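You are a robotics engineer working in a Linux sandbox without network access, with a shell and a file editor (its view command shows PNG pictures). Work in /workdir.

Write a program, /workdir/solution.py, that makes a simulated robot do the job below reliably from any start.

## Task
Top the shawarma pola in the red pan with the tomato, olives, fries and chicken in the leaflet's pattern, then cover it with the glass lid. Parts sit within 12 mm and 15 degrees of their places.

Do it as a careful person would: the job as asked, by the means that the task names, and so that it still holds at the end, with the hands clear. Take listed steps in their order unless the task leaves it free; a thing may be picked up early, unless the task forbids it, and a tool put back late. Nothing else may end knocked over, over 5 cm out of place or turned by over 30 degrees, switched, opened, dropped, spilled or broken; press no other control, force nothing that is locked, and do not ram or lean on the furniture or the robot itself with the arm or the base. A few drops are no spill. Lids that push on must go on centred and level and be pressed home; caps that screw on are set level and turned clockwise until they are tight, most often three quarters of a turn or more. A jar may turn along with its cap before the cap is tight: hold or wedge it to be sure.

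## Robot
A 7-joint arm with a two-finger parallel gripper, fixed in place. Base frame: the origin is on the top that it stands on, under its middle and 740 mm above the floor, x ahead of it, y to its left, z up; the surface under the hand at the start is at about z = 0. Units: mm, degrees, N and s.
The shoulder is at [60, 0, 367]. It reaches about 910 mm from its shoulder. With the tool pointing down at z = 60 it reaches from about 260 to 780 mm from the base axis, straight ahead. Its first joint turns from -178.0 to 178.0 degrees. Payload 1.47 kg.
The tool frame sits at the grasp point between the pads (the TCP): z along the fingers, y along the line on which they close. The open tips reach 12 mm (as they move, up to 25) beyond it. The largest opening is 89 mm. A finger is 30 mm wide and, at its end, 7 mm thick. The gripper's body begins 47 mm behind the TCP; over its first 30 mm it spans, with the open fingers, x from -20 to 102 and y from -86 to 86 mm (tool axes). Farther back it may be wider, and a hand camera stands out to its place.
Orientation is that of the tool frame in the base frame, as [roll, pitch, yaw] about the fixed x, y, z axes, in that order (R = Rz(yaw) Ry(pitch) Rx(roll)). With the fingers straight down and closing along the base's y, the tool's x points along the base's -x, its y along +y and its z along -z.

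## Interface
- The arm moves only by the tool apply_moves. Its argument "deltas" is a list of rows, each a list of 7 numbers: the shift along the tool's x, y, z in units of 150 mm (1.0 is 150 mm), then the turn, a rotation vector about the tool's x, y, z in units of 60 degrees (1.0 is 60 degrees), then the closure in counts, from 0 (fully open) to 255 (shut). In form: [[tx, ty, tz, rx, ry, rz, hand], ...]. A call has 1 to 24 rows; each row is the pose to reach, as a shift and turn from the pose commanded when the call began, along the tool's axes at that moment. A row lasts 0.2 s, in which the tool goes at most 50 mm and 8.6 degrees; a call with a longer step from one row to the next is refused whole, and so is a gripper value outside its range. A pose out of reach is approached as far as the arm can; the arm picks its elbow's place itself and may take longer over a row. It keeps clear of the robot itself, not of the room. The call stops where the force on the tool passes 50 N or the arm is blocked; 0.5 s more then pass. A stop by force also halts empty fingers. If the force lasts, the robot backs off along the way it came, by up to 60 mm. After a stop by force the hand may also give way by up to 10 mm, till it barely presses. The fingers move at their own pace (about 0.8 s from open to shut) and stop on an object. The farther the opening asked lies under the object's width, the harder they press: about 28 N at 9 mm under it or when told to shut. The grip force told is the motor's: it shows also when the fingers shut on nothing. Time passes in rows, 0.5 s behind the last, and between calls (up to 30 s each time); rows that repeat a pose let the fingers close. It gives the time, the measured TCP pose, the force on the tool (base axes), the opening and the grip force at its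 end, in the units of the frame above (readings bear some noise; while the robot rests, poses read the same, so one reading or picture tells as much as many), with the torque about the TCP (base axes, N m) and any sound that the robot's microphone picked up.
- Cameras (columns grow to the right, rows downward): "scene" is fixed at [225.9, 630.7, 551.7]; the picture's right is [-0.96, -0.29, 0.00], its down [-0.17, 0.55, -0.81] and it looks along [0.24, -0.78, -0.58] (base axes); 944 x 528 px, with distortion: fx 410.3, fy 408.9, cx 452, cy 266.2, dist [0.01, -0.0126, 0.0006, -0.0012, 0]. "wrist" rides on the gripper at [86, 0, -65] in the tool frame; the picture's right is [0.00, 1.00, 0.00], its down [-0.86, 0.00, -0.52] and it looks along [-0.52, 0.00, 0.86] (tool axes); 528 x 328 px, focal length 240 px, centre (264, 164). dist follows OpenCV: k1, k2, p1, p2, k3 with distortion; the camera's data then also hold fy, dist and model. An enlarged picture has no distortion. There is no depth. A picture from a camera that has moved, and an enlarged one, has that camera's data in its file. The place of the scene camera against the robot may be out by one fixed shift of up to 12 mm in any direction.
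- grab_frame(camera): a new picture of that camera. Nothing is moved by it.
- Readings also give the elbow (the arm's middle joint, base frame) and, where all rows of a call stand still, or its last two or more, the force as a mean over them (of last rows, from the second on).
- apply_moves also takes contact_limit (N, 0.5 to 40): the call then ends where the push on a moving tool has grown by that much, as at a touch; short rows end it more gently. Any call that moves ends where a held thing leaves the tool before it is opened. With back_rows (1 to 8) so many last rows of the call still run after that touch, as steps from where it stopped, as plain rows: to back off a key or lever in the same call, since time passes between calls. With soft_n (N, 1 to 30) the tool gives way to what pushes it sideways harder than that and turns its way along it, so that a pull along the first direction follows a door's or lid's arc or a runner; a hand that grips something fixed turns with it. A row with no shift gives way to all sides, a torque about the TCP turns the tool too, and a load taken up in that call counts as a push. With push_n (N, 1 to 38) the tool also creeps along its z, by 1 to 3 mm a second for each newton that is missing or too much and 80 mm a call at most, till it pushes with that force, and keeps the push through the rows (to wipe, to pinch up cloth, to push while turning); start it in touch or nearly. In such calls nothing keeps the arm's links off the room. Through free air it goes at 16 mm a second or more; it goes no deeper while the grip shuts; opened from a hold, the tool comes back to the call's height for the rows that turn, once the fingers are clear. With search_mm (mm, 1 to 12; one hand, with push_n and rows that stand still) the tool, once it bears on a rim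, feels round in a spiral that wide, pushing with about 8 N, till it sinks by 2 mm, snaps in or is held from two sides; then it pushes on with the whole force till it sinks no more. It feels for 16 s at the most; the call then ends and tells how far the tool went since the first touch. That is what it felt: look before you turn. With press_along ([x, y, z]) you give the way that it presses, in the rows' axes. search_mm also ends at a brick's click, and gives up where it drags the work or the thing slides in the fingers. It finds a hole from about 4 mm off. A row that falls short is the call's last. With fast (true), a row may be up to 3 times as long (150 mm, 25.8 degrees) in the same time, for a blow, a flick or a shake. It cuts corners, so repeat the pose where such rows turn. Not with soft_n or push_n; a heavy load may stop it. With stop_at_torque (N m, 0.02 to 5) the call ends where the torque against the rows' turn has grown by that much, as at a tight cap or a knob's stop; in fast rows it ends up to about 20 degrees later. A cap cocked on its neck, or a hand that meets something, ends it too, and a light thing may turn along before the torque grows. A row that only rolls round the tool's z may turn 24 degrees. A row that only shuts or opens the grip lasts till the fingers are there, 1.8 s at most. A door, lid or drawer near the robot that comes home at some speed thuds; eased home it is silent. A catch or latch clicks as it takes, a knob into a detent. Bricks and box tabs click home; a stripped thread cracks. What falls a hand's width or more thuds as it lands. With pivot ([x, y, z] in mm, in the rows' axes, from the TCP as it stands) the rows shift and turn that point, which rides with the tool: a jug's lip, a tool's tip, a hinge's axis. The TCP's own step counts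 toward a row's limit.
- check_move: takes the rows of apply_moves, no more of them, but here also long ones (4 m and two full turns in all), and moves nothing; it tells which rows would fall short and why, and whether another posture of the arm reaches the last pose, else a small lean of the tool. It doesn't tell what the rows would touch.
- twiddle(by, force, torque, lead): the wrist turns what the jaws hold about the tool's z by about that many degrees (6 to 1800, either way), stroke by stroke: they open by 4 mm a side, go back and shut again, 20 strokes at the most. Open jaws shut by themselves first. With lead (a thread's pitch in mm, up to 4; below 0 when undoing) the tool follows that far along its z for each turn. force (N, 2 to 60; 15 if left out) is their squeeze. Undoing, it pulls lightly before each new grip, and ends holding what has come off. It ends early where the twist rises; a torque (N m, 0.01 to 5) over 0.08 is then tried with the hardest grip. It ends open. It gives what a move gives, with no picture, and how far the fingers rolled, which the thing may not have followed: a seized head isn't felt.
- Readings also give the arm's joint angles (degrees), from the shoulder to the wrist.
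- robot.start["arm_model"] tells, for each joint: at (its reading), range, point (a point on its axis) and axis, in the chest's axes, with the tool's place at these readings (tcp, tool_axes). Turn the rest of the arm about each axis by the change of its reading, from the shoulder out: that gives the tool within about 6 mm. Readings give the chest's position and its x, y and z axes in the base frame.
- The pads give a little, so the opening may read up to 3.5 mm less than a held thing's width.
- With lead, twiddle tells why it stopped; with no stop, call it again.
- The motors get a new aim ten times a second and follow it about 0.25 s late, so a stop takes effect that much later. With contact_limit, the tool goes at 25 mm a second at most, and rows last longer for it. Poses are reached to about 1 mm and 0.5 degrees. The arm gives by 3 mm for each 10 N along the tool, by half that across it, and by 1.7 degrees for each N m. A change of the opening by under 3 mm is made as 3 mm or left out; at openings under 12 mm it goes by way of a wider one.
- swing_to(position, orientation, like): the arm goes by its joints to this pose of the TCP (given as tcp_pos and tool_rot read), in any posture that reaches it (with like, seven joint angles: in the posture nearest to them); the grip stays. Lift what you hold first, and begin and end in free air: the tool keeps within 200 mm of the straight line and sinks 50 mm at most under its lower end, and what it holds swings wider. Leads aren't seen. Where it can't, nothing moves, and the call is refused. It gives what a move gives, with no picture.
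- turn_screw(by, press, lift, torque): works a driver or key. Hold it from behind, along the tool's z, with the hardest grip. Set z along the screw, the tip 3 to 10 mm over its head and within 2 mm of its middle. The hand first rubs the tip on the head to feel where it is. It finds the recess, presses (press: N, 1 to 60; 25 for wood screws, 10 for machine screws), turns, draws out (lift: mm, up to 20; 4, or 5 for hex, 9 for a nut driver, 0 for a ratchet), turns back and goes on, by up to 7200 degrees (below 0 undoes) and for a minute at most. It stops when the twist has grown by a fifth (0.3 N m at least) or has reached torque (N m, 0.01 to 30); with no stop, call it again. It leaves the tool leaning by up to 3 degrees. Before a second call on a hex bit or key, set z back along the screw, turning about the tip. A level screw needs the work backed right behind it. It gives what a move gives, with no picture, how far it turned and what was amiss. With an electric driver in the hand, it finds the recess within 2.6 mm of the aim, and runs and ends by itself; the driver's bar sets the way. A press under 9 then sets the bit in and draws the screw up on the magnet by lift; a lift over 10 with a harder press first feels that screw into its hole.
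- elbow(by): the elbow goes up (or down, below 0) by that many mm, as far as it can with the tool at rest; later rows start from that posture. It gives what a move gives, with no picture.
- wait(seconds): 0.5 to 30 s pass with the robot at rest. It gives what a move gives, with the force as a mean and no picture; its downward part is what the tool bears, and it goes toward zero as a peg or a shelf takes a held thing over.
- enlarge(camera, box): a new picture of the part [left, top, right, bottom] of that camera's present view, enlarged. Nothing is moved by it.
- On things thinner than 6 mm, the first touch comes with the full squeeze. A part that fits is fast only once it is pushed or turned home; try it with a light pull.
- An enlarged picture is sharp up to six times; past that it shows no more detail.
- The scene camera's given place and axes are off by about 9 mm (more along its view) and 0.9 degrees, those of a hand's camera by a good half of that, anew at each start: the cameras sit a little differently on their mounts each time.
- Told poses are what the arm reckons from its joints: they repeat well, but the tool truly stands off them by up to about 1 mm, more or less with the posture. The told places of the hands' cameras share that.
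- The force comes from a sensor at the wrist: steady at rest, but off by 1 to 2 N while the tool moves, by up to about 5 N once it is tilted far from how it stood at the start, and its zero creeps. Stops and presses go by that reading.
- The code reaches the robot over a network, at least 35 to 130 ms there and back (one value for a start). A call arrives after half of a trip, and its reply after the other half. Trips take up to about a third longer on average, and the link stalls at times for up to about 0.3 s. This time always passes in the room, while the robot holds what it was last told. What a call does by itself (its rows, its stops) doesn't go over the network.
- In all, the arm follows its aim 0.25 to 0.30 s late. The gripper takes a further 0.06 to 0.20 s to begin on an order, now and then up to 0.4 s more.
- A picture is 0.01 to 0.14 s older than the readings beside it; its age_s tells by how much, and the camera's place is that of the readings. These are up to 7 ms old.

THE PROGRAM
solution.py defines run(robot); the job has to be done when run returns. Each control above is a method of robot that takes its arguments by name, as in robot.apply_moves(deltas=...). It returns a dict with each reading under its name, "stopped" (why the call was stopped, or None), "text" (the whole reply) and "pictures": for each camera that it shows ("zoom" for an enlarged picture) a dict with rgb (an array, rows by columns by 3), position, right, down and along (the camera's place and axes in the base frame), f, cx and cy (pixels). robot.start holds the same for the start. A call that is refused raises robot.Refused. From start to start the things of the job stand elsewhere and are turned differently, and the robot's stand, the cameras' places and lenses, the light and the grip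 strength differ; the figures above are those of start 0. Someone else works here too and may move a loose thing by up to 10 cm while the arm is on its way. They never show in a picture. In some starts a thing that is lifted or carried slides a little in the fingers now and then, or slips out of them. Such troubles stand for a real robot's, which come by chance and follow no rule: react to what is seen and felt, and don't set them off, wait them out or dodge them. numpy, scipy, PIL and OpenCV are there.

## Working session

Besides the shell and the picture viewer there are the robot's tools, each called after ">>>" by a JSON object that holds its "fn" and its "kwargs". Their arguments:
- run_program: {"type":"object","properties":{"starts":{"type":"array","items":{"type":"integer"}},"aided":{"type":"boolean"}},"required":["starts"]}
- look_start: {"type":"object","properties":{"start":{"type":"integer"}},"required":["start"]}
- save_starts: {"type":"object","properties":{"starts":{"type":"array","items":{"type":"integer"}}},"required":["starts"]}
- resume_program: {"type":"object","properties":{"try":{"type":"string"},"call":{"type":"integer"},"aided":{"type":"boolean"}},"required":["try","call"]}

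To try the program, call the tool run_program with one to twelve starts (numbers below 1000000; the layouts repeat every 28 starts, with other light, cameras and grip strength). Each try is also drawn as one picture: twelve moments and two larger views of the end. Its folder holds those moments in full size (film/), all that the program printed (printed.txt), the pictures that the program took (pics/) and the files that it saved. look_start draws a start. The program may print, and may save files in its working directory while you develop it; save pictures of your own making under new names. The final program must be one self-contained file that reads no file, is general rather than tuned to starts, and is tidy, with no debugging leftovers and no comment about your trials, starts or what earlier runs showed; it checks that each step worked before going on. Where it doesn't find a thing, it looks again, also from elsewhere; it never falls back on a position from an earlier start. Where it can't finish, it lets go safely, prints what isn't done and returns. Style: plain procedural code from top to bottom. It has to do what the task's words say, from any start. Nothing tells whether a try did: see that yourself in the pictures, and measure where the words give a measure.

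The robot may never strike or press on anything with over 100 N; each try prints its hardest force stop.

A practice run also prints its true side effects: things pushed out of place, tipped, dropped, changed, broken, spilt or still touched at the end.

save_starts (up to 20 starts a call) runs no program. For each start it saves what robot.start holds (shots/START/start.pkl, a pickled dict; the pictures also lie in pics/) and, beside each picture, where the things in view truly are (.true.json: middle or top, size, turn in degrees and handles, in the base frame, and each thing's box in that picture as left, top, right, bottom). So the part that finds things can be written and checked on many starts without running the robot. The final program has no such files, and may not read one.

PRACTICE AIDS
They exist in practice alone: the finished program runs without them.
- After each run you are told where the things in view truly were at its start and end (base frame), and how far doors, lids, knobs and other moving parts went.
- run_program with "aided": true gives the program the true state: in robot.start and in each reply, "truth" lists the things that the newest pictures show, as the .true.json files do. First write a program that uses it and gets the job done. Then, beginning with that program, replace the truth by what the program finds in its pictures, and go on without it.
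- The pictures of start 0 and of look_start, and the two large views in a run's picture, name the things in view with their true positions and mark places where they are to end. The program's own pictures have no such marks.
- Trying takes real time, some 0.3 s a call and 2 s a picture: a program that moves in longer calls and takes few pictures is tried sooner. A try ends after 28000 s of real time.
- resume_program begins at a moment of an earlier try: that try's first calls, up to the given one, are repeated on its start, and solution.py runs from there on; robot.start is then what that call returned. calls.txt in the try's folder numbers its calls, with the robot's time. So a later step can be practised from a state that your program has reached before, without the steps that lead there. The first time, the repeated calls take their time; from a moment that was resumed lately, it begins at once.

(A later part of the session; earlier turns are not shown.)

```bash
cd /workdir && ls && wc -l src/*.py
```

```text
build.py
core.py
data.py
dev.py
lib0.py
mont.py
pics
runs
shots
solution.py
src
start0
tmp
  157 src/a_const.py
  126 src/b_motion.py
  175 src/c_pics.py
  163 src/d_scene.py
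  100 src/e_pieces.py
  206 src/f_plan.py
  546 src/g_job.py
 1473 total
```

```bash
cd /workdir && cat src/g_job.py
```

```text
# ---------------------------------------------------------------- looking

def snap(loaded=False):
    picture = arm['robot'].grab_frame(camera='wrist')['pictures']['wrist']
    view = as_view(picture, (arm['pose'], arm['width'], loaded))
    dev_view(view)  # dev
    return view


def look_from(where):
    """The view from a pose, or None if the hand does not get there."""
    return snap(arm['holding']) if where is not None and travel(where) else None


def close_up(view, place, reach):
    """An enlarged view of what lies about a place."""
    height, width = view['open'].shape
    half = np.array([width / height, 1]) * np.clip(reach * view['f'] / length(place - view['origin']), 28, height / 2)
    corner = np.clip(project(view, place) - half, 0, [width, height] - 2 * half)
    reply = arm['robot'].enlarge(camera='wrist', box=[int(value) for value in (*corner, *(corner + 2 * half))])
    zoom = as_view(reply['pictures']['zoom'], view['hand'])
    dev_view(zoom)  # dev
    return zoom


def circle_pan(near):
    """Three views of the pan from different sides."""
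    views = []
    for yaw, lean, aside, height in ((80, 5, 70, 270), (0, 10, 50, 260), (-80, 5, 100, 330)):
        where = pose((0, 0, 0), yaw, unit(yaw) * lean)
        where[:3] = np.append(near + unit(yaw) * aside, height) - tool_axes(where) @ CAMERA
        views.append(look_from(where))
    return [view for view in views if view is not None]


def renewed(views):
    return [as_view(view['picture'], view['hand']) for view in views]


def sweep(shift):
    """Views along the table from high up."""
    stops = [((360, -90, 290), 0), ((600, -60, 340), 25), ((740, -30, 280), 38)]
    views = [look_from(pose(np.add(position, shift), 0, (lean, 0))) for position, lean in stops]
    return [view for view in views if view is not None]


def survey():
    """Find the kitchenware and the toppings, and calibrate the hand camera on the pola's edge."""
    for shift in ((0, 0, 0), (0, 80, 30), (10, -60, 50)):
        go_home()
        wide = sweep(shift)
        for view in wide[:1]:
            balance_white(view['picture'])
        world['mat'] = find_mat(wide) if wide else None
        if world['mat'] is None:
            continue
        near = max((spot_pan(view, world['mat']['middle'], 350) for view in wide), key=lambda spot: spot[0])[1]
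        close = circle_pan(near)
        fit = fit_pan(close + wide[1:2], near, 5)
        if fit is None:
            continue
        world.update({'camera error': fit[:6], 'pan': fit[6:]})
        wide, close = renewed(wide), renewed(close)
        world['mat'] = find_mat(wide + close)
        world.update(handles=find_handles(close + wide[1:2]), leaflet=find_leaflet(wide + close))
        if world['handles'] is not None and world['leaflet'] is not None:
            break
    else:
        raise Unfinished('the pan on its mat and the leaflet were not found')
    lids = [find_lid(view, np.append(world['mat']['middle'], MAT_Z), 450, 2) for view in wide]
    world['lid'] = next((lid for lid in lids[::-1] if lid is not None), None)
    for view in wide[::-1] + close:
        notice(view)
    look_over(np.array([240, world['mat']['middle'][1]]), 250)
    note('survey', {key: value for key, value in world.items() if key != 'pieces'})  # dev
    dev_map()  # dev


def pan_moved(view):
    if length(view['origin'][:2] - world['pan']) > 200:
        return False
    pixels = pola_edge(view, world['pan'])
    note('pan check', len(pixels), np.median(np.abs(off_circle(view, pixels, world['pan']))) if len(pixels) else None)  # dev
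    return len(pixels) >= 20 and np.median(np.abs(off_circle(view, pixels, world['pan']))) > 2.8


def refind_pan():
    """Measure the pan anew and forget what was known about the pieces in it."""
    world['pieces'] = [piece for piece in world['pieces'] if not in_pan(piece['middle'])]
    for _ in range(4):
        views = circle_pan(world['pan'])
        fit = fit_pan(views, world['pan'], 0.5)
        if fit is None:
            continue
        moved, world['pan'] = length(fit[6:] - world['pan']), fit[6:]
        handles = find_handles(views)
        note('REFIND PAN', fit, handles)  # dev
        if handles is not None and moved < 30:
            world['handles'] += wrap(handles - world['handles'], 180)
            for view in views:
                notice(view)
            return
    raise Unfinished('the pan was moved and not found again')


def notice(view):
    """Bring the list of pieces up to date with a view."""
    mask = bare(view)
    middle = at_height(view, view['origin'] + view['axes'] @ [0, -0.2, 1], PLAN_Z)
    reach = min(330, 1.1 * view['origin'][2])
    plan = flatten(view, middle, reach, 1.25, mask)

    def in_sight(piece):
        points = piece['middle'] + 1.25 * (body(piece) - piece['middle'])
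        within = np.abs(piece['middle'][:2] - middle[:2]).max() < reach - 40
        return within and sample(view, view['open'] & mask, points[None]).min() > 0.99

    seen = [piece for kind in SIZES for piece in pieces_in(plan, kind)]
    for piece in world['pieces']:
        ray = view['origin'] - piece['middle']
        if in_sight(piece) and length(ray) < 280 and ray[2] > 0.85 * length(ray):
            if piece.get('laid'):
                piece['laid'] = nearest(seen, piece, 7) is not None
            elif nearest(seen, piece, 12) is None:
                forget(piece)
    for piece in sorted(seen, key=lambda piece: -piece['share']):
        known = nearest(world['pieces'], piece, 14 if in_sight(piece) else 30)
        if known is None and plausible(piece):
            world['pieces'].append(piece)
        elif known is not None and in_sight(piece) and not known.get('laid'):
            forget(known)
            world['pieces'].append(piece)


def plausible(piece):
    """A new piece can turn up in the pan only if its kind is being laid and one of that kind is missing."""
    kind = piece['kind']
    missing = sum(other['kind'] == kind for other in world['pieces']) < PATTERN[kind][0]
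    return not in_pan(piece['middle']) or (missing and world['tries'][kind].any())


def nearest(pieces, piece, limit):
    """The nearest of the pieces of the same kind, if it is within the limit."""
    gaps = [length(other['middle'][:2] - piece['middle'][:2]) if other['kind'] == piece['kind'] else np.inf
            for other in pieces]
    return pieces[np.argmin(gaps)] if min(gaps, default=np.inf) < limit else None


def forget(piece):
    world['pieces'] = [other for other in world['pieces'] if other is not piece]


def look_over(place, distance):
    """Look down on a place and note what is there; None if that fails or the pan has moved."""
    if contorted():
        go_home()
    view = look_from(viewpoint(np.append(place[:2], ground(place) + 6), distance))
    if view is None:
        return None
    if pan_moved(view):
        return refind_pan()
    notice(view)
    return view


def sighting(view, piece):
    """A fine plan of a piece and the evidence in it for that piece alone."""
    zoom = close_up(view, piece['middle'], 50)
    middle = at_height(zoom, piece['middle'], PLAN_Z)
    plan = flatten(zoom, middle, 60, 0.5, bare(zoom))
    mask = ndimage.binary_opening(coloured(plan, piece['kind']), disc(3, 0.5))
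    outline = at_height(zoom, body(piece), PLAN_Z)[:, :2]
    around = fill(mask.shape, (outline - plan['points'][0, 0, :2]) / 0.5)
    return plan, votes(plan, mask & (ndimage.distance_transform_edt(~around) < 20))


def examine(piece):
    """Look closely at a piece and return it as it lies, or None if it is not there."""
    view = look_over(piece['middle'], 165)
    piece = nearest(world['pieces'], piece, 20) or piece
    forget(piece)
    if view is None:
        return None
    kind = piece['kind']
    for _ in range(2):
        sightings = [sighting(view, piece)]
        fit = best_posture(kind, at_rest(kind, 3), sightings, piece['middle'])
        note('examine', kind, fit['middle'], round(bearing(fit['axes'][:, 0]), 1), 'tilt', tilt(kind, fit['axes']), 'share', round(fit['share'], 2))  # dev
        if fit['share'] > 0.25 or not troubles(piece):
            break
        view = look_from(viewpoint(piece['middle'], 165, view))
        if view is None:
            return None
    if fit['share'] > 0.25 and (fit['share'] < 0.5 or over_edge(fit)):
        second = look_from(viewpoint(fit['middle'], 165, view))
        if second is not None:
            sightings.append(sighting(second, fit))
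            fit = best_posture(kind, leaning(fit), sightings, fit['middle'])
            note(' two views', fit['middle'], round(bearing(fit['axes'][:, 0]), 1), 'tilt', tilt(kind, fit['axes']), fit['axes'][:, 2], 'share', round(fit['share'], 2))  # dev
    dev_truth(fit)  # dev
    if fit['share'] < 0.35:
        return None
    fit['face down'] = kind == 'chicken' and shows_underside(sightings[0][0]['view'], fit)
    forget(nearest(world['pieces'], fit, 9))
    world['pieces'].append(fit)
    return fit


# ---------------------------------------------------------------- laying the toppings

def slots(kind):
    """The places [x, y, yaw, step] that the leaflet gives to a topping; a turn by whole steps makes no difference."""
    count, radius, first, turn = PATTERN[kind]
    angles = world['handles'] + first + np.arange(count) * 360 / count
    return np.column_stack([world['pan'] + radius * unit(angles), angles + turn,
                            np.full(count, 15 if is_round(kind) else period(kind))])


def misfit(piece, slot, span):
    """How far a piece is from lying in a slot, as a share of what is allowed; turns count within the span."""
    turn = 0 if is_round(piece['kind']) else wrap(bearing(piece['axes'][:, 0]) - slot[2], span)
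    return max(length(piece['middle'][:2] - slot[:2]) / SHIFT_ALLOWED,
               np.hypot(turn, 0.4 * tilt(piece['kind'], piece['axes'])) / TURN_ALLOWED)


def empty_slots(kind):
    laid = [piece['middle'][:2] for piece in world['pieces'] if piece['kind'] == kind and piece.get('laid')]
    return [index for index, slot in enumerate(slots(kind))
            if all(length(middle - slot[:2]) > SHIFT_ALLOWED for middle in laid)]


def troubles(piece):
    """How often a look or a grasp has come to nothing near a piece."""
    return sum(length(missed[:2] - piece['middle'][:2]) < 25 for missed in world['missed'])


def loose_piece(kind):
    """The next piece to see to: the nearest to the pan's middle of those that have given least trouble."""
    def order(piece):
        return length(piece['middle'][:2] - world['pan']) + 200 * troubles(piece) + 300 * max(0.5 - piece['share'], 0)

    loose = [piece for piece in world['pieces'] if piece['kind'] == kind and not piece.get('laid')]
    return min((piece for piece in loose if troubles(piece) < 6), key=order, default=None)


def search(kind):
    """Look over the table, part by part, until a loose piece of this kind shows; false if none does."""
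    note('SEARCH', kind)  # dev
    x, y = world['pan']
    places = [(x, y), (340, y + 120), (220, y + 90), (220, y - 90), (340, y - 130), (250, y - 290), (x, y - 170),
              (x + 190, y - 130), (x + 190, y + 130), (x, y + 170)]
    set_opening(WIDE_OPEN)
    for distance in (240, 180):
        for place in places:
            look_over(np.array(place), distance)
            if loose_piece(kind):
                return True
    return False


def distrust(place, reach):
    """Have the pieces near a place checked again."""
    for piece in world['pieces']:
        if length(piece['middle'][:2] - place[:2]) < reach:
            piece.pop('laid', None)


def pick(piece, grasp, opening):
    """Take hold of a piece and lift it."""
    set_opening(opening)
    arrived = travel(hover(grasp)) and lower(grasp) < 4.5
    if arrived:
        grip(GRIPS[piece['kind']])
        note('gripped', arm['width'], DEV['grip'])  # dev
        if arm['holding'] and abs(arm['width'] - SIZES[piece['kind']][1]) < 6:
            arm['overhang'] = length(body(piece) - backed(grasp, -17)[:3]).max()
            forget(piece)
            lift()
            return True
        grip(opening)
    world['missed'].append(grasp)
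    distrust(grasp, 40)
    note('MISSED')  # dev
    lift()
    if not arrived:
        set_opening(WIDE_OPEN)
        look_over(world['pan'], 230)
    return False


def bring(piece, grasp, slot):
    """Carry the held piece over a slot; returns the pose in which to let go, or None."""
    options = (drop for _, drop in drops(piece, grasp, slot)) if arm['holding'] else ()
    drop = next((drop for drop in options if reachable(route(arm['pose'], hover(drop)) + [drop])), None)
    return drop if drop is not None and travel(hover(drop)) and arm['holding'] else None


def put(piece, grasp, drop, slack):
    """Lower the held piece and let go of it at most this far above the pose; false if that is not done."""
    short = lower(drop)
    note('lowered', round(short, 1), arm['width'], DEV['grip'])  # dev
    if not arm['holding'] or short > slack:
        note('BLOCKED')  # dev
        distrust(drop, 45)
        lift()
        return False
    grip(SIZES[piece['kind']][1] + 7)
    lift()
    turn = tool_axes(drop) @ tool_axes(grasp).T
    world['pieces'].append({**piece, 'middle': drop[:3] + turn @ (piece['middle'] - grasp[:3]),
                            'axes': turn @ piece['axes']})
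    return True


def set_aside(piece, grasp):
    """Put the held piece on an open place of the mat or, if it has slipped out, look where it fell."""
    for slack in (25, 55):
        drop = bring(piece, grasp, spare_slot())
        if drop is not None and put(piece, grasp, drop, slack):
            world['missed'].append(raised(drop, CARRY_Z))
            look_over(world['pan'], 230)
            return
    if arm['holding']:
        raise Unfinished(f'no place was found to put down the {piece["kind"]}')
    note('LOST', arm['pose'])  # dev
    place = arm['pose'][:3]
    distrust(place, 90)
    set_opening(WIDE_OPEN)
    look_over(place, 240)


def transfer(piece, index):
    """Bring a piece to a slot of the pattern or, failing that, to an open place on the mat."""
    kind = piece['kind']
    plan = plan_pick(piece, slots(kind)[index]) or plan_pick(piece, spare_slot())
    if plan is None:
        note('NO PLAN')  # dev
        world['missed'].append(pose(piece['middle']))
        return
    grasp, opening, _ = plan
    if not pick(piece, grasp, opening):
        return
    drop = bring(piece, grasp, slots(kind)[index])
    if drop is not None and pan_moved(snap(loaded=True)):
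        refind_pan()
        drop = bring(piece, grasp, slots(kind)[index])
    if drop is not None and put(piece, grasp, drop, 5):
        world['missed'] = [missed for missed in world['missed'] if length(missed[:2] - slots(kind)[index, :2]) > 30]
    else:
        set_aside(piece, grasp)


def turn_over(piece):
    """Bring a piece that lies face down to the middle of the mat or, if it lies there already, tip it over."""
    slot = np.array([min(340, world['pan'][0] - 215), world['mat']['middle'][1] - 15, -100, 180])
    ready = length(piece['middle'][:2] - slot[:2]) < 50 and abs(wrap(bearing(piece['axes'][:, 0]) - slot[2], 180)) < 20
    plan = plan_tumble(piece, slot) if ready else plan_pick(piece, slot) or plan_pick(piece, spare_slot())
    note('FLIP', ready, plan is not None)  # dev
    if plan is None:
        world['missed'].append(pose(piece['middle']))
        return
    grasp, opening, drop = plan
    if not pick(piece, grasp, opening):
        return
    over = follow(path([raised(arm['pose'], ROLL_Z), raised(drop, ROLL_Z)])) if ready else travel(hover(drop))
    done = over and put(piece, grasp, drop, 10)
    if ready:
        follow(path([raised(arm['pose'], ROLL_Z), pose((*slot[:2], ROLL_Z))]))
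    if done:
        look_over(drop, 200)
    else:
        set_aside(piece, grasp)


def see_to(piece):
    """Look closely at a piece and accept it where it lies or move it, counting the tries for each slot."""
    place, kind = piece['middle'], piece['kind']
    piece = examine(piece)
    if piece is None:
        world['missed'].append(pose(place))
        return
    if piece['face down'] and world['turns'] < 12:
        world.update(turns=world['turns'] + 1, inspected=False)
        turn_over(piece)
        return
    empty, tries = empty_slots(kind), world['tries'][kind]
    distances = length(slots(kind)[empty, :2] - piece['middle'][:2])
    index = empty[np.argmin(distances if in_pan(piece['middle']) else 60 * tries[empty] - distances)]
    error = misfit(piece, slots(kind)[index], period(kind) if tries[index] < 3 else 180)
    note('misfit', kind, index, round(error, 2))  # dev
    if error < min(0.3 + 0.15 * max(tries[index], 1), 0.9):
        piece['laid'] = True
    else:
        tries[index] += 1
        world['inspected'] = False
        transfer(piece, index)


def inspect_pattern():
    """Look the whole pola over, so that any piece that has left its slot is noticed."""
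    set_opening(WIDE_OPEN)
    views = [look_over(world['pan'] + 60 * unit(angle), 220) for angle in (0, 90, 180, 270)]
    world['inspected'] = any(view is not None for view in views)
    dev_final()  # dev


def top_pola():
    """Lay the toppings in the leaflet's order, then inspect the pattern and mend it until it is whole."""
    searches = dict.fromkeys(SIZES, 0)
    for _ in range(120):
        kind = next((kind for kind in SIZES if empty_slots(kind) and searches[kind] < 3), None)
        if kind is None and world['inspected']:
            break
        if kind is None:
            inspect_pattern()
        elif loose_piece(kind) or search(kind):
            see_to(loose_piece(kind))
        else:
            searches[kind] += 1
            world['missed'].clear()
    missing = [f'{len(empty_slots(kind))} x {kind}' for kind in SIZES if empty_slots(kind)]
    if missing:
        raise Unfinished(f'the pattern lacks {", ".join(missing)}, so the lid was left off')


# ---------------------------------------------------------------- the lid

def locate_lid():
    """Look at the lid from two angles and return the middle of its foot, or None."""
    x, y = world['pan']
    guesses = [] if world['lid'] is None else [world['lid']]
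    guesses += [np.array([x + ahead, y + aside, MAT_Z]) for ahead in (320, 220) for aside in (0, 90, -90)]
    for guess in guesses + [np.array([x, y, SEAT_Z])]:
        if contorted():
            go_home()
        first = look_from(viewpoint(guess + [0, 0, LID_HEIGHT], 220))
        foot = None if first is None else find_lid(first, guess, 150, 1)
        second = None if foot is None else look_from(viewpoint(foot + [0, 0, LID_HEIGHT], 190, first))
        again = None if second is None else find_lid(second, foot, 60, 0.7)
        note('lid', foot, again)  # dev
        if again is None:
            continue
        fit = fit_pan([first], world['pan'], 0.5) if pan_moved(first) else None
        if fit is not None:
            world['pan'] = fit[6:]
            note('PAN MOVED UNDER LID', fit)  # dev
        levels = np.arange(0, RIM_Z + 10)[:, None] + LID_HEIGHT
        steep, slanted = (at_height(view, spot + [0, 0, LID_HEIGHT], levels)
                          for view, spot in ((first, foot), (second, again)))
        gaps = length(steep - slanted)
        best = min(range(len(levels)), key=lambda level: gaps[level] - 4 * (level in (MAT_Z, SEAT_Z)))
        note('lid levels', gaps.argmin(), gaps.min(), best, gaps[best], steep[best], slanted[best])  # dev
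        if gaps[best] < 8:
            return (2 * steep[best] + slanted[best]) / 3 - [0, 0, LID_HEIGHT]
    return None


def knob_pose(foot, yaw, lean):
    """The pose that holds the knob of a lid with its foot here."""
    where = pose(foot + [0, 0, LID_HEIGHT - KNOB_HEIGHT / 2], yaw, unit(yaw) * lean)
    return backed(where, tip_length(KNOB_WIDTH) - 9)


def carry_lid():
    """Take the lid by its knob and set it on the pan, keeping track of where it is."""
    foot, seat = world['lid'], np.append(world['pan'], SEAT_Z)
    yaw = bearing(foot[:2] - SHOULDER)
    for lean in (40, 48, 55):
        grasp, drop = knob_pose(foot, yaw, lean), knob_pose(seat, yaw, lean)
        level = drop[2] + 25
        if reachable(route(arm['pose'], hover(grasp)) + [grasp, raised(grasp, level), raised(drop, level), drop]):
            break
    else:
        raise Unfinished('the lid is out of reach')
    set_opening(KNOB_WIDTH + 24)
    if not travel(hover(grasp)) or lower(grasp) > 4:
        note('LID BLOCKED')  # dev
        return
    grip(KNOB_WIDTH - 12)
    note('lid gripped', grasp, arm['width'], DEV['grip'])  # dev
    if not arm['holding']:
        return
    arrived = follow(path([raised(arm['pose'], level), raised(drop, level)], 15))
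    world['lid'] = np.append(foot[:2] + arm['pose'][:2] - grasp[:2], SEAT_Z if arrived else foot[2])
    if not arm['holding']:
        note('LID LOST')  # dev
        return
    view = snap()
    share, knob = spot_knob(view, world['lid'] + [0, 0, level - drop[2] + LID_HEIGHT], 15)
    note('held knob', share, knob, world['lid'])  # dev
    if arrived and share > 0.3:
        drop[:2] = arm['pose'][:2] + seat[:2] - knob[:2]
    elif not arrived:
        drop = grasp
    follow(path([raised(drop, level)], 15))
    follow(path([drop - [0, 0, 15, 0, 0, 0]], 2), contact_limit=6)
    note('seated', arm['pose'], arm['pose'] - drop, arm['width'])  # dev


def cover():
    """Put the lid on the pan, and again if it does not sit in the middle."""
    for attempt in range(6):
        set_opening(WIDE_OPEN)
        foot = locate_lid()
        note('lid at', foot, None if foot is None else foot[:2] - world['pan'])  # dev
        if foot is None:
            raise Unfinished('the lid was not found')
        world['lid'] = foot
        if length(foot[:2] - world['pan']) < 4 + attempt / 2 and foot[2] > RIM_Z - 15:
            return
        carry_lid()
        grip(KNOB_WIDTH + 24)
        follow(path([backed(arm['pose'], 50)], 20))
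    raise Unfinished('the lid may not sit squarely on the pan')


# ---------------------------------------------------------------- the job

def let_go():
    """Set down whatever is held where the hand is, and rise clear of it."""
    if arm['holding']:
        below = arm['pose'].copy()
        below[2] = ground(below) + tip_length(arm['width'])
        follow(path([below], 5), contact_limit=3)
        grip(arm['width'] + 12)
    lift()


def run(robot):
    joints = robot.start['joint angles']
    arm.update(robot=robot, closure=0, overhang=0)
    take_reading(robot.start, joints[0] + joints[2] - joints[6] - joints[4] * np.cos(np.radians(joints[5])))
    world.update({'camera error': np.zeros(6), 'white': np.zeros(3, np.float32), 'leaflet': None, 'lid': None,
                  'pieces': [], 'missed': [], 'tries': {kind: np.zeros(PATTERN[kind][0]) for kind in SIZES},
                  'turns': 0, 'inspected': False})
    try:
        survey()
        top_pola()
        cover()
        print('The pola is topped and covered.')
    except (Unfinished, robot.Refused) as reason:
        print(f'Not done: {reason}.')
        let_go()
    go_home()
```

```bash
cd /workdir && cat src/a_const.py src/b_motion.py
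```

```text
"""Top the pola with tomato, olives, fries and chicken as the leaflet shows, then put the lid on.

Units are mm and degrees in the base frame. A pose is [x, y, z, yaw, lean_x, lean_y]: at yaw 0 the
hand camera is on the side away from the robot, and the lean tips the fingers that way from plumb.
"""
import cv2
import numpy as np
from scipy import ndimage
from scipy.optimize import least_squares
from scipy.spatial.transform import Rotation

# Heights above the table, and sizes of the kitchenware.
MAT_Z, POLA_Z, RIM_Z = 10, 30, 65
POLA_RADIUS, PAN_RADIUS = 120, 124.5
HANDLE_REACH, HANDLE_WIDTH, HANDLE_Z = 158, 72, 53
LID_HEIGHT, KNOB_WIDTH, KNOB_HEIGHT = 60, 38, 13
SEAT_Z = 59  # the lid's foot when it sits in the pan's rim
LEAFLET_WIDTH, LEAFLET_HEIGHT, LEAFLET_DEPTH = 428, 265, 160
TABLE_BORDER = 40  # bare table between the mat and the front edge
STAND_FRONT, STAND_SIDE, STAND_Z = 135, 140, 105

# Length, width and height of each topping, in the leaflet's order.
SIZES = {'tomato': (34, 34, 10), 'olive': (19, 19, 10), 'fry': (64, 12, 12), 'chicken': (34, 23, 16)}
CHICKEN_OUTLINE = [(16.7, 2.9), (14.4, 8.3), (12.1, 10.1), (9.2, 10.9), (-4.3, 11.7), (-9.2, 11), (-14.9, 8.6),
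                   (-16.5, 6), (-15.7, -2.8), (-14.3, -5.2), (-10.2, -8.5), (-6.2, -10.8), (-2, -11.6), (8.3, -9.8),
                   (12.2, -7), (16, 0)]
# The leaflet's pattern: count, radius, first bearing from the handles' axis, turn from the radius.
PATTERN = {'tomato': (1, 0, 0, 0), 'olive': (6, 50, 30, 0), 'fry': (6, 68, 0, 0), 'chicken': (6, 88, 30, 90)}

SHIFT_ALLOWED, TURN_ALLOWED = 12, 15

# The opening that holds each topping. The tomato is soft and bears only a light grip.
GRIPS = {'tomato': 30.5, 'olive': 11, 'fry': 4, 'chicken': 14}

# The hand above its fingers, as x, y and z ranges in the tool frame: body, plug, camera and wrist.
HAND_BOXES = [((-38, 38), (-55, 55), (-170, -47)), ((-58, -38), (-25, 25), (-125, -77)),
              ((62, 108), (-25, 25), (-95, -46)), ((-55, 55), (-55, 55), (-340, -170))]
CAMERA = np.array([86, 0, -65])
SHOULDER = np.array([60, 0])
WIDE_OPEN = 89
HOME, HOME_JOINTS = (450, -45, 260), [0, 0, 0, 140, 0, 40, 0]

PLAN_Z = 20       # the level onto which pictures are flattened
CARRY_Z = 108     # at this height the fingers pass over the pan
ROLL_Z = 150      # at this height the slanted hand can roll its camera underneath
HOPELESS = 150    # a pose that costs this much is not tried

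arm = {}
world = {}


class Unfinished(Exception):
    """A step that the rest depends on could not be done."""


# ---------------------------------------------------------------- geometry

def unit(angle):
    return np.stack([np.cos(np.radians(angle)), np.sin(np.radians(angle))], -1)


def bearing(vector):
    return np.degrees(np.arctan2(vector[..., 1], vector[..., 0]))


def wrap(angle, span=360):
    return (angle + span / 2) % span - span / 2


def length(vector):
    return np.linalg.norm(vector, axis=-1)


def rotation(order, *angles):
    """Rotation matrices for every combination of these angles about the named fixed axes."""
    combinations = np.stack(np.meshgrid(*angles, indexing='ij'), -1).reshape(-1, len(order))
    return Rotation.from_euler(order, combinations, degrees=True).as_matrix()


def pose(position, yaw=0.0, lean=(0.0, 0.0)):
    return np.array([*position, yaw, *lean], float)


def tool_axes(poses):
    none = np.zeros_like(poses[..., 0])
    lean = Rotation.from_rotvec(np.stack([poses[..., 5], -poses[..., 4], none], -1), degrees=True)
    yaw = Rotation.from_rotvec(np.stack([none, none, poses[..., 3]], -1), degrees=True)
    return (lean * yaw).as_matrix() * [1, -1, -1]


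def circle(radius, z, centre=(0, 0)):
    return np.column_stack([centre + radius * unit(np.arange(0, 360, 10)), np.full(36, z)])


def lattice(*ranges, spacing):
    """Points that fill a box."""
    ticks = [np.linspace(low, high, int(np.ceil(abs(high - low) / spacing)) + 1) for low, high in ranges]
    return np.stack(np.meshgrid(*ticks), -1).reshape(-1, len(ranges))


def shape(kind):
    """Points on the outside of a topping, about its middle."""
    half = np.array(SIZES[kind]) / 2
    if kind == 'fry':
        return lattice((-8, 8), (-0.5, 0.5), (-0.5, 0.5), spacing=1) * half / [8, 0.5, 0.5]
    if kind == 'chicken':
        return np.array([(*np.multiply(corner, np.sqrt(1 - z * z)), z * half[2])
                         for corner in CHICKEN_OUTLINE for z in (-0.97, -0.75, -0.4, 0, 0.4, 0.75, 0.97)])
    waist = 0.87 if kind == 'olive' else 0.97
    return np.vstack([circle(waist, -1), circle(1, -0.3), circle(1, 0.3), circle(waist, 1)]) * half


def is_round(kind):
    return SIZES[kind][0] == SIZES[kind][1]


def period(kind):
    """The least turn after which a long topping looks the same."""
    return 360 if kind == 'chicken' else 180


def tip_length(opening):
    """How far the fingertips reach beyond the TCP."""
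    return np.sqrt(55 ** 2 - (opening / 2 - 9) ** 2) - 30


def finger_boxes(opening):
    """One finger with its linkage, as x, y and z ranges in the tool frame."""
    tip, inner = tip_length(opening), opening / 2
    return [((-15.5, 15.5), (inner, inner + 7), (tip - 14, tip)),
            ((-16, 16), (inner, inner + 14), (tip - 50, tip - 14)),
            ((-20, 20), (inner, inner + 30), (tip - 62, tip - 50)),
            ((-20, 20), (0, min(inner + 52, 88)), (tip - 85, tip - 62))]


def block(middle, yaw, half, top, rounding=0):
    """An upright box with rounded corners that stands on the table."""
    return {'middle': np.array(middle[:2], float), 'yaw': yaw, 'half': np.array(half), 'top': top,
            'rounding': rounding}


def outside(box, points):
    """The level distance of points from a block, negative within it."""
    local = (points[..., :2] - box['middle']) @ unit(box['yaw'] + np.array([0, 90])).T
    beyond = np.abs(local) - box['half'] + box['rounding']
    return length(np.maximum(beyond, 0)) + np.minimum(beyond.max(-1), 0) - box['rounding']


def in_pan(points):
    return length(points[..., :2] - world['pan']) < PAN_RADIUS


def ground(points, margin=0):
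    """The height of what lies under these points: pola, mat or table."""
    return np.where(in_pan(points), POLA_Z, np.where(outside(world['mat'], points) < margin, MAT_Z, 0))


# ---------------------------------------------------------------- moving

def take_reading(reply, yaw):
    """Note the hand's pose, with its yaw counted on from about this one, and the state of arm and fingers."""
    axes = Rotation.from_euler('xyz', reply['tool_rot'], degrees=True).as_matrix()
    lean = unit(bearing(axes[:, 2])) * np.degrees(np.arccos(np.clip(-axes[2, 2], -1, 1)))
    turned = -bearing(axes[:, 0] @ tool_axes(pose((0, 0, 0), 0, lean)))
    arm.update(pose=pose(reply['tcp_pos'], yaw + wrap(turned - yaw), lean), joints=reply['joint angles'],
               width=reply['grip_width'], holding=reply['finger_force'] > 0.8 and reply['grip_width'] > 6)


def path(ways, step=45, turn=8.3):
    """Poses in even steps along straight lines from the present pose through these."""
    poses, start = [], arm['pose']
    for end in ways:
        change = end - start
        count = int(np.ceil(max(length(change[:3]) / step, (abs(change[3]) + length(change[4:])) / turn)))
        poses += [start + change * number / count for number in range(1, count + 1)]
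        start = end
    return np.array(poses or [start])


def rows(start, poses):
    axes = tool_axes(start)
    shifts = (poses[:, :3] - start[:3]) @ axes / 150
    turns = Rotation.from_matrix(axes.T @ tool_axes(poses)).as_rotvec(degrees=True) / 60
    return [row + [arm['closure']] for row in np.hstack([shifts, turns]).tolist()]


def reachable(ways):
    try:
        return 'would fall short' not in arm['robot'].check_move(deltas=rows(arm['pose'], path(ways, 1000, 90)[:24]))
    except arm['robot'].Refused:
        return False


def follow(poses, **options):
    """Go through these poses, one to a row; false if the arm is stopped or falls short."""
    for first in range(0, len(poses), 24):
        part = poses[first:first + 24]
        reply = arm['robot'].apply_moves(deltas=rows(poses[first - 1] if first else arm['pose'], part), **options)
        take_reading(reply, part[-1, 3])
        dev_move(reply, part[-1], options)  # dev
        if reply['stopped'] or np.abs(arm['pose'] - part[-1]).max() > 5:
            return False
    return True


def set_opening(opening):
    """Ask for an opening; the fingers take it up during the next move."""
    arm['closure'] = round(255 * (1 - min(opening, WIDE_OPEN) / WIDE_OPEN))


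def grip(opening):
    set_opening(opening)
    follow(path([]))


def raised(where, z):
    return pose((*where[:2], max(where[2], z)), where[3], where[4:])


def backed(where, distance):
    """The pose drawn back along the fingers."""
    return pose(where[:3] - distance * tool_axes(where)[:, 2], where[3], where[4:])


def passing_height():
    """The height at which the hand passes over the pan, even if what it holds should swing down."""
    return max(CARRY_Z, RIM_Z + 22 + arm['overhang']) if arm['holding'] else CARRY_Z


def hover(where):
    """The pose above a grasp from which the hand can leave; close to its base the arm must stay low."""
    return raised(backed(where, 20), np.interp(length(where[:2] - SHOULDER), (160, 240), (75, passing_height())))


def free_air(where):
    """The nearest pose in which the hand can turn, clear of the pan, the lid, the leaflet and the robot."""
    where = raised(where, passing_height() + (0 if world['lid'] is None else world['lid'][2] - MAT_Z))
    if world['leaflet'] is not None:
        middle, _, back = leaflet_frame()
        ahead = -back / LEAFLET_DEPTH
        where[:2] += ahead * max(0, 100 - (where[:2] - middle) @ ahead)
    where[0] = max(where[0], 300 + 3 * max(0, where[4]) + 0.35 * (where[2] - CARRY_Z))
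    return where


def route(start, end):
    return [free_air(start), free_air(end), end]


def travel(end):
    return follow(path(route(arm['pose'], end)))


def lower(end, push=4):
    """Ease the hand down to a pose; returns how far above it a touch ended the move."""
    near, last = backed(end, 20), backed(end, 6)
    creep = [last + (end - last) * share for share in (1 / 3, 2 / 3, 1)]
    follow(np.vstack([path([near, last], 20), creep]), contact_limit=push)
    return arm['pose'][2] - end[2]


def lift():
    return follow(path([backed(arm['pose'], 20), hover(arm['pose'])], 20))


def go_home():
    """Bring the open hand before the robot and the arm into its plainest posture."""
    set_opening(WIDE_OPEN)
    if not travel(pose(HOME)):
        travel(pose(HOME, arm['pose'][3]))
    try:
        reply = arm['robot'].swing_to(position=list(HOME), orientation=[180, 0, 0], like=HOME_JOINTS)
        take_reading(reply, 0)
    except arm['robot'].Refused:
        take_reading(arm['robot'].elbow(by=300), arm['pose'][3])
    note('home', np.array(arm['joints']).round())  # dev


def contorted():
    """Whether the elbow has swung far to one side or the wrist has rolled over."""
    return np.any(np.abs(arm['joints'][0:5:2]) > (75, 50, 75))
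```

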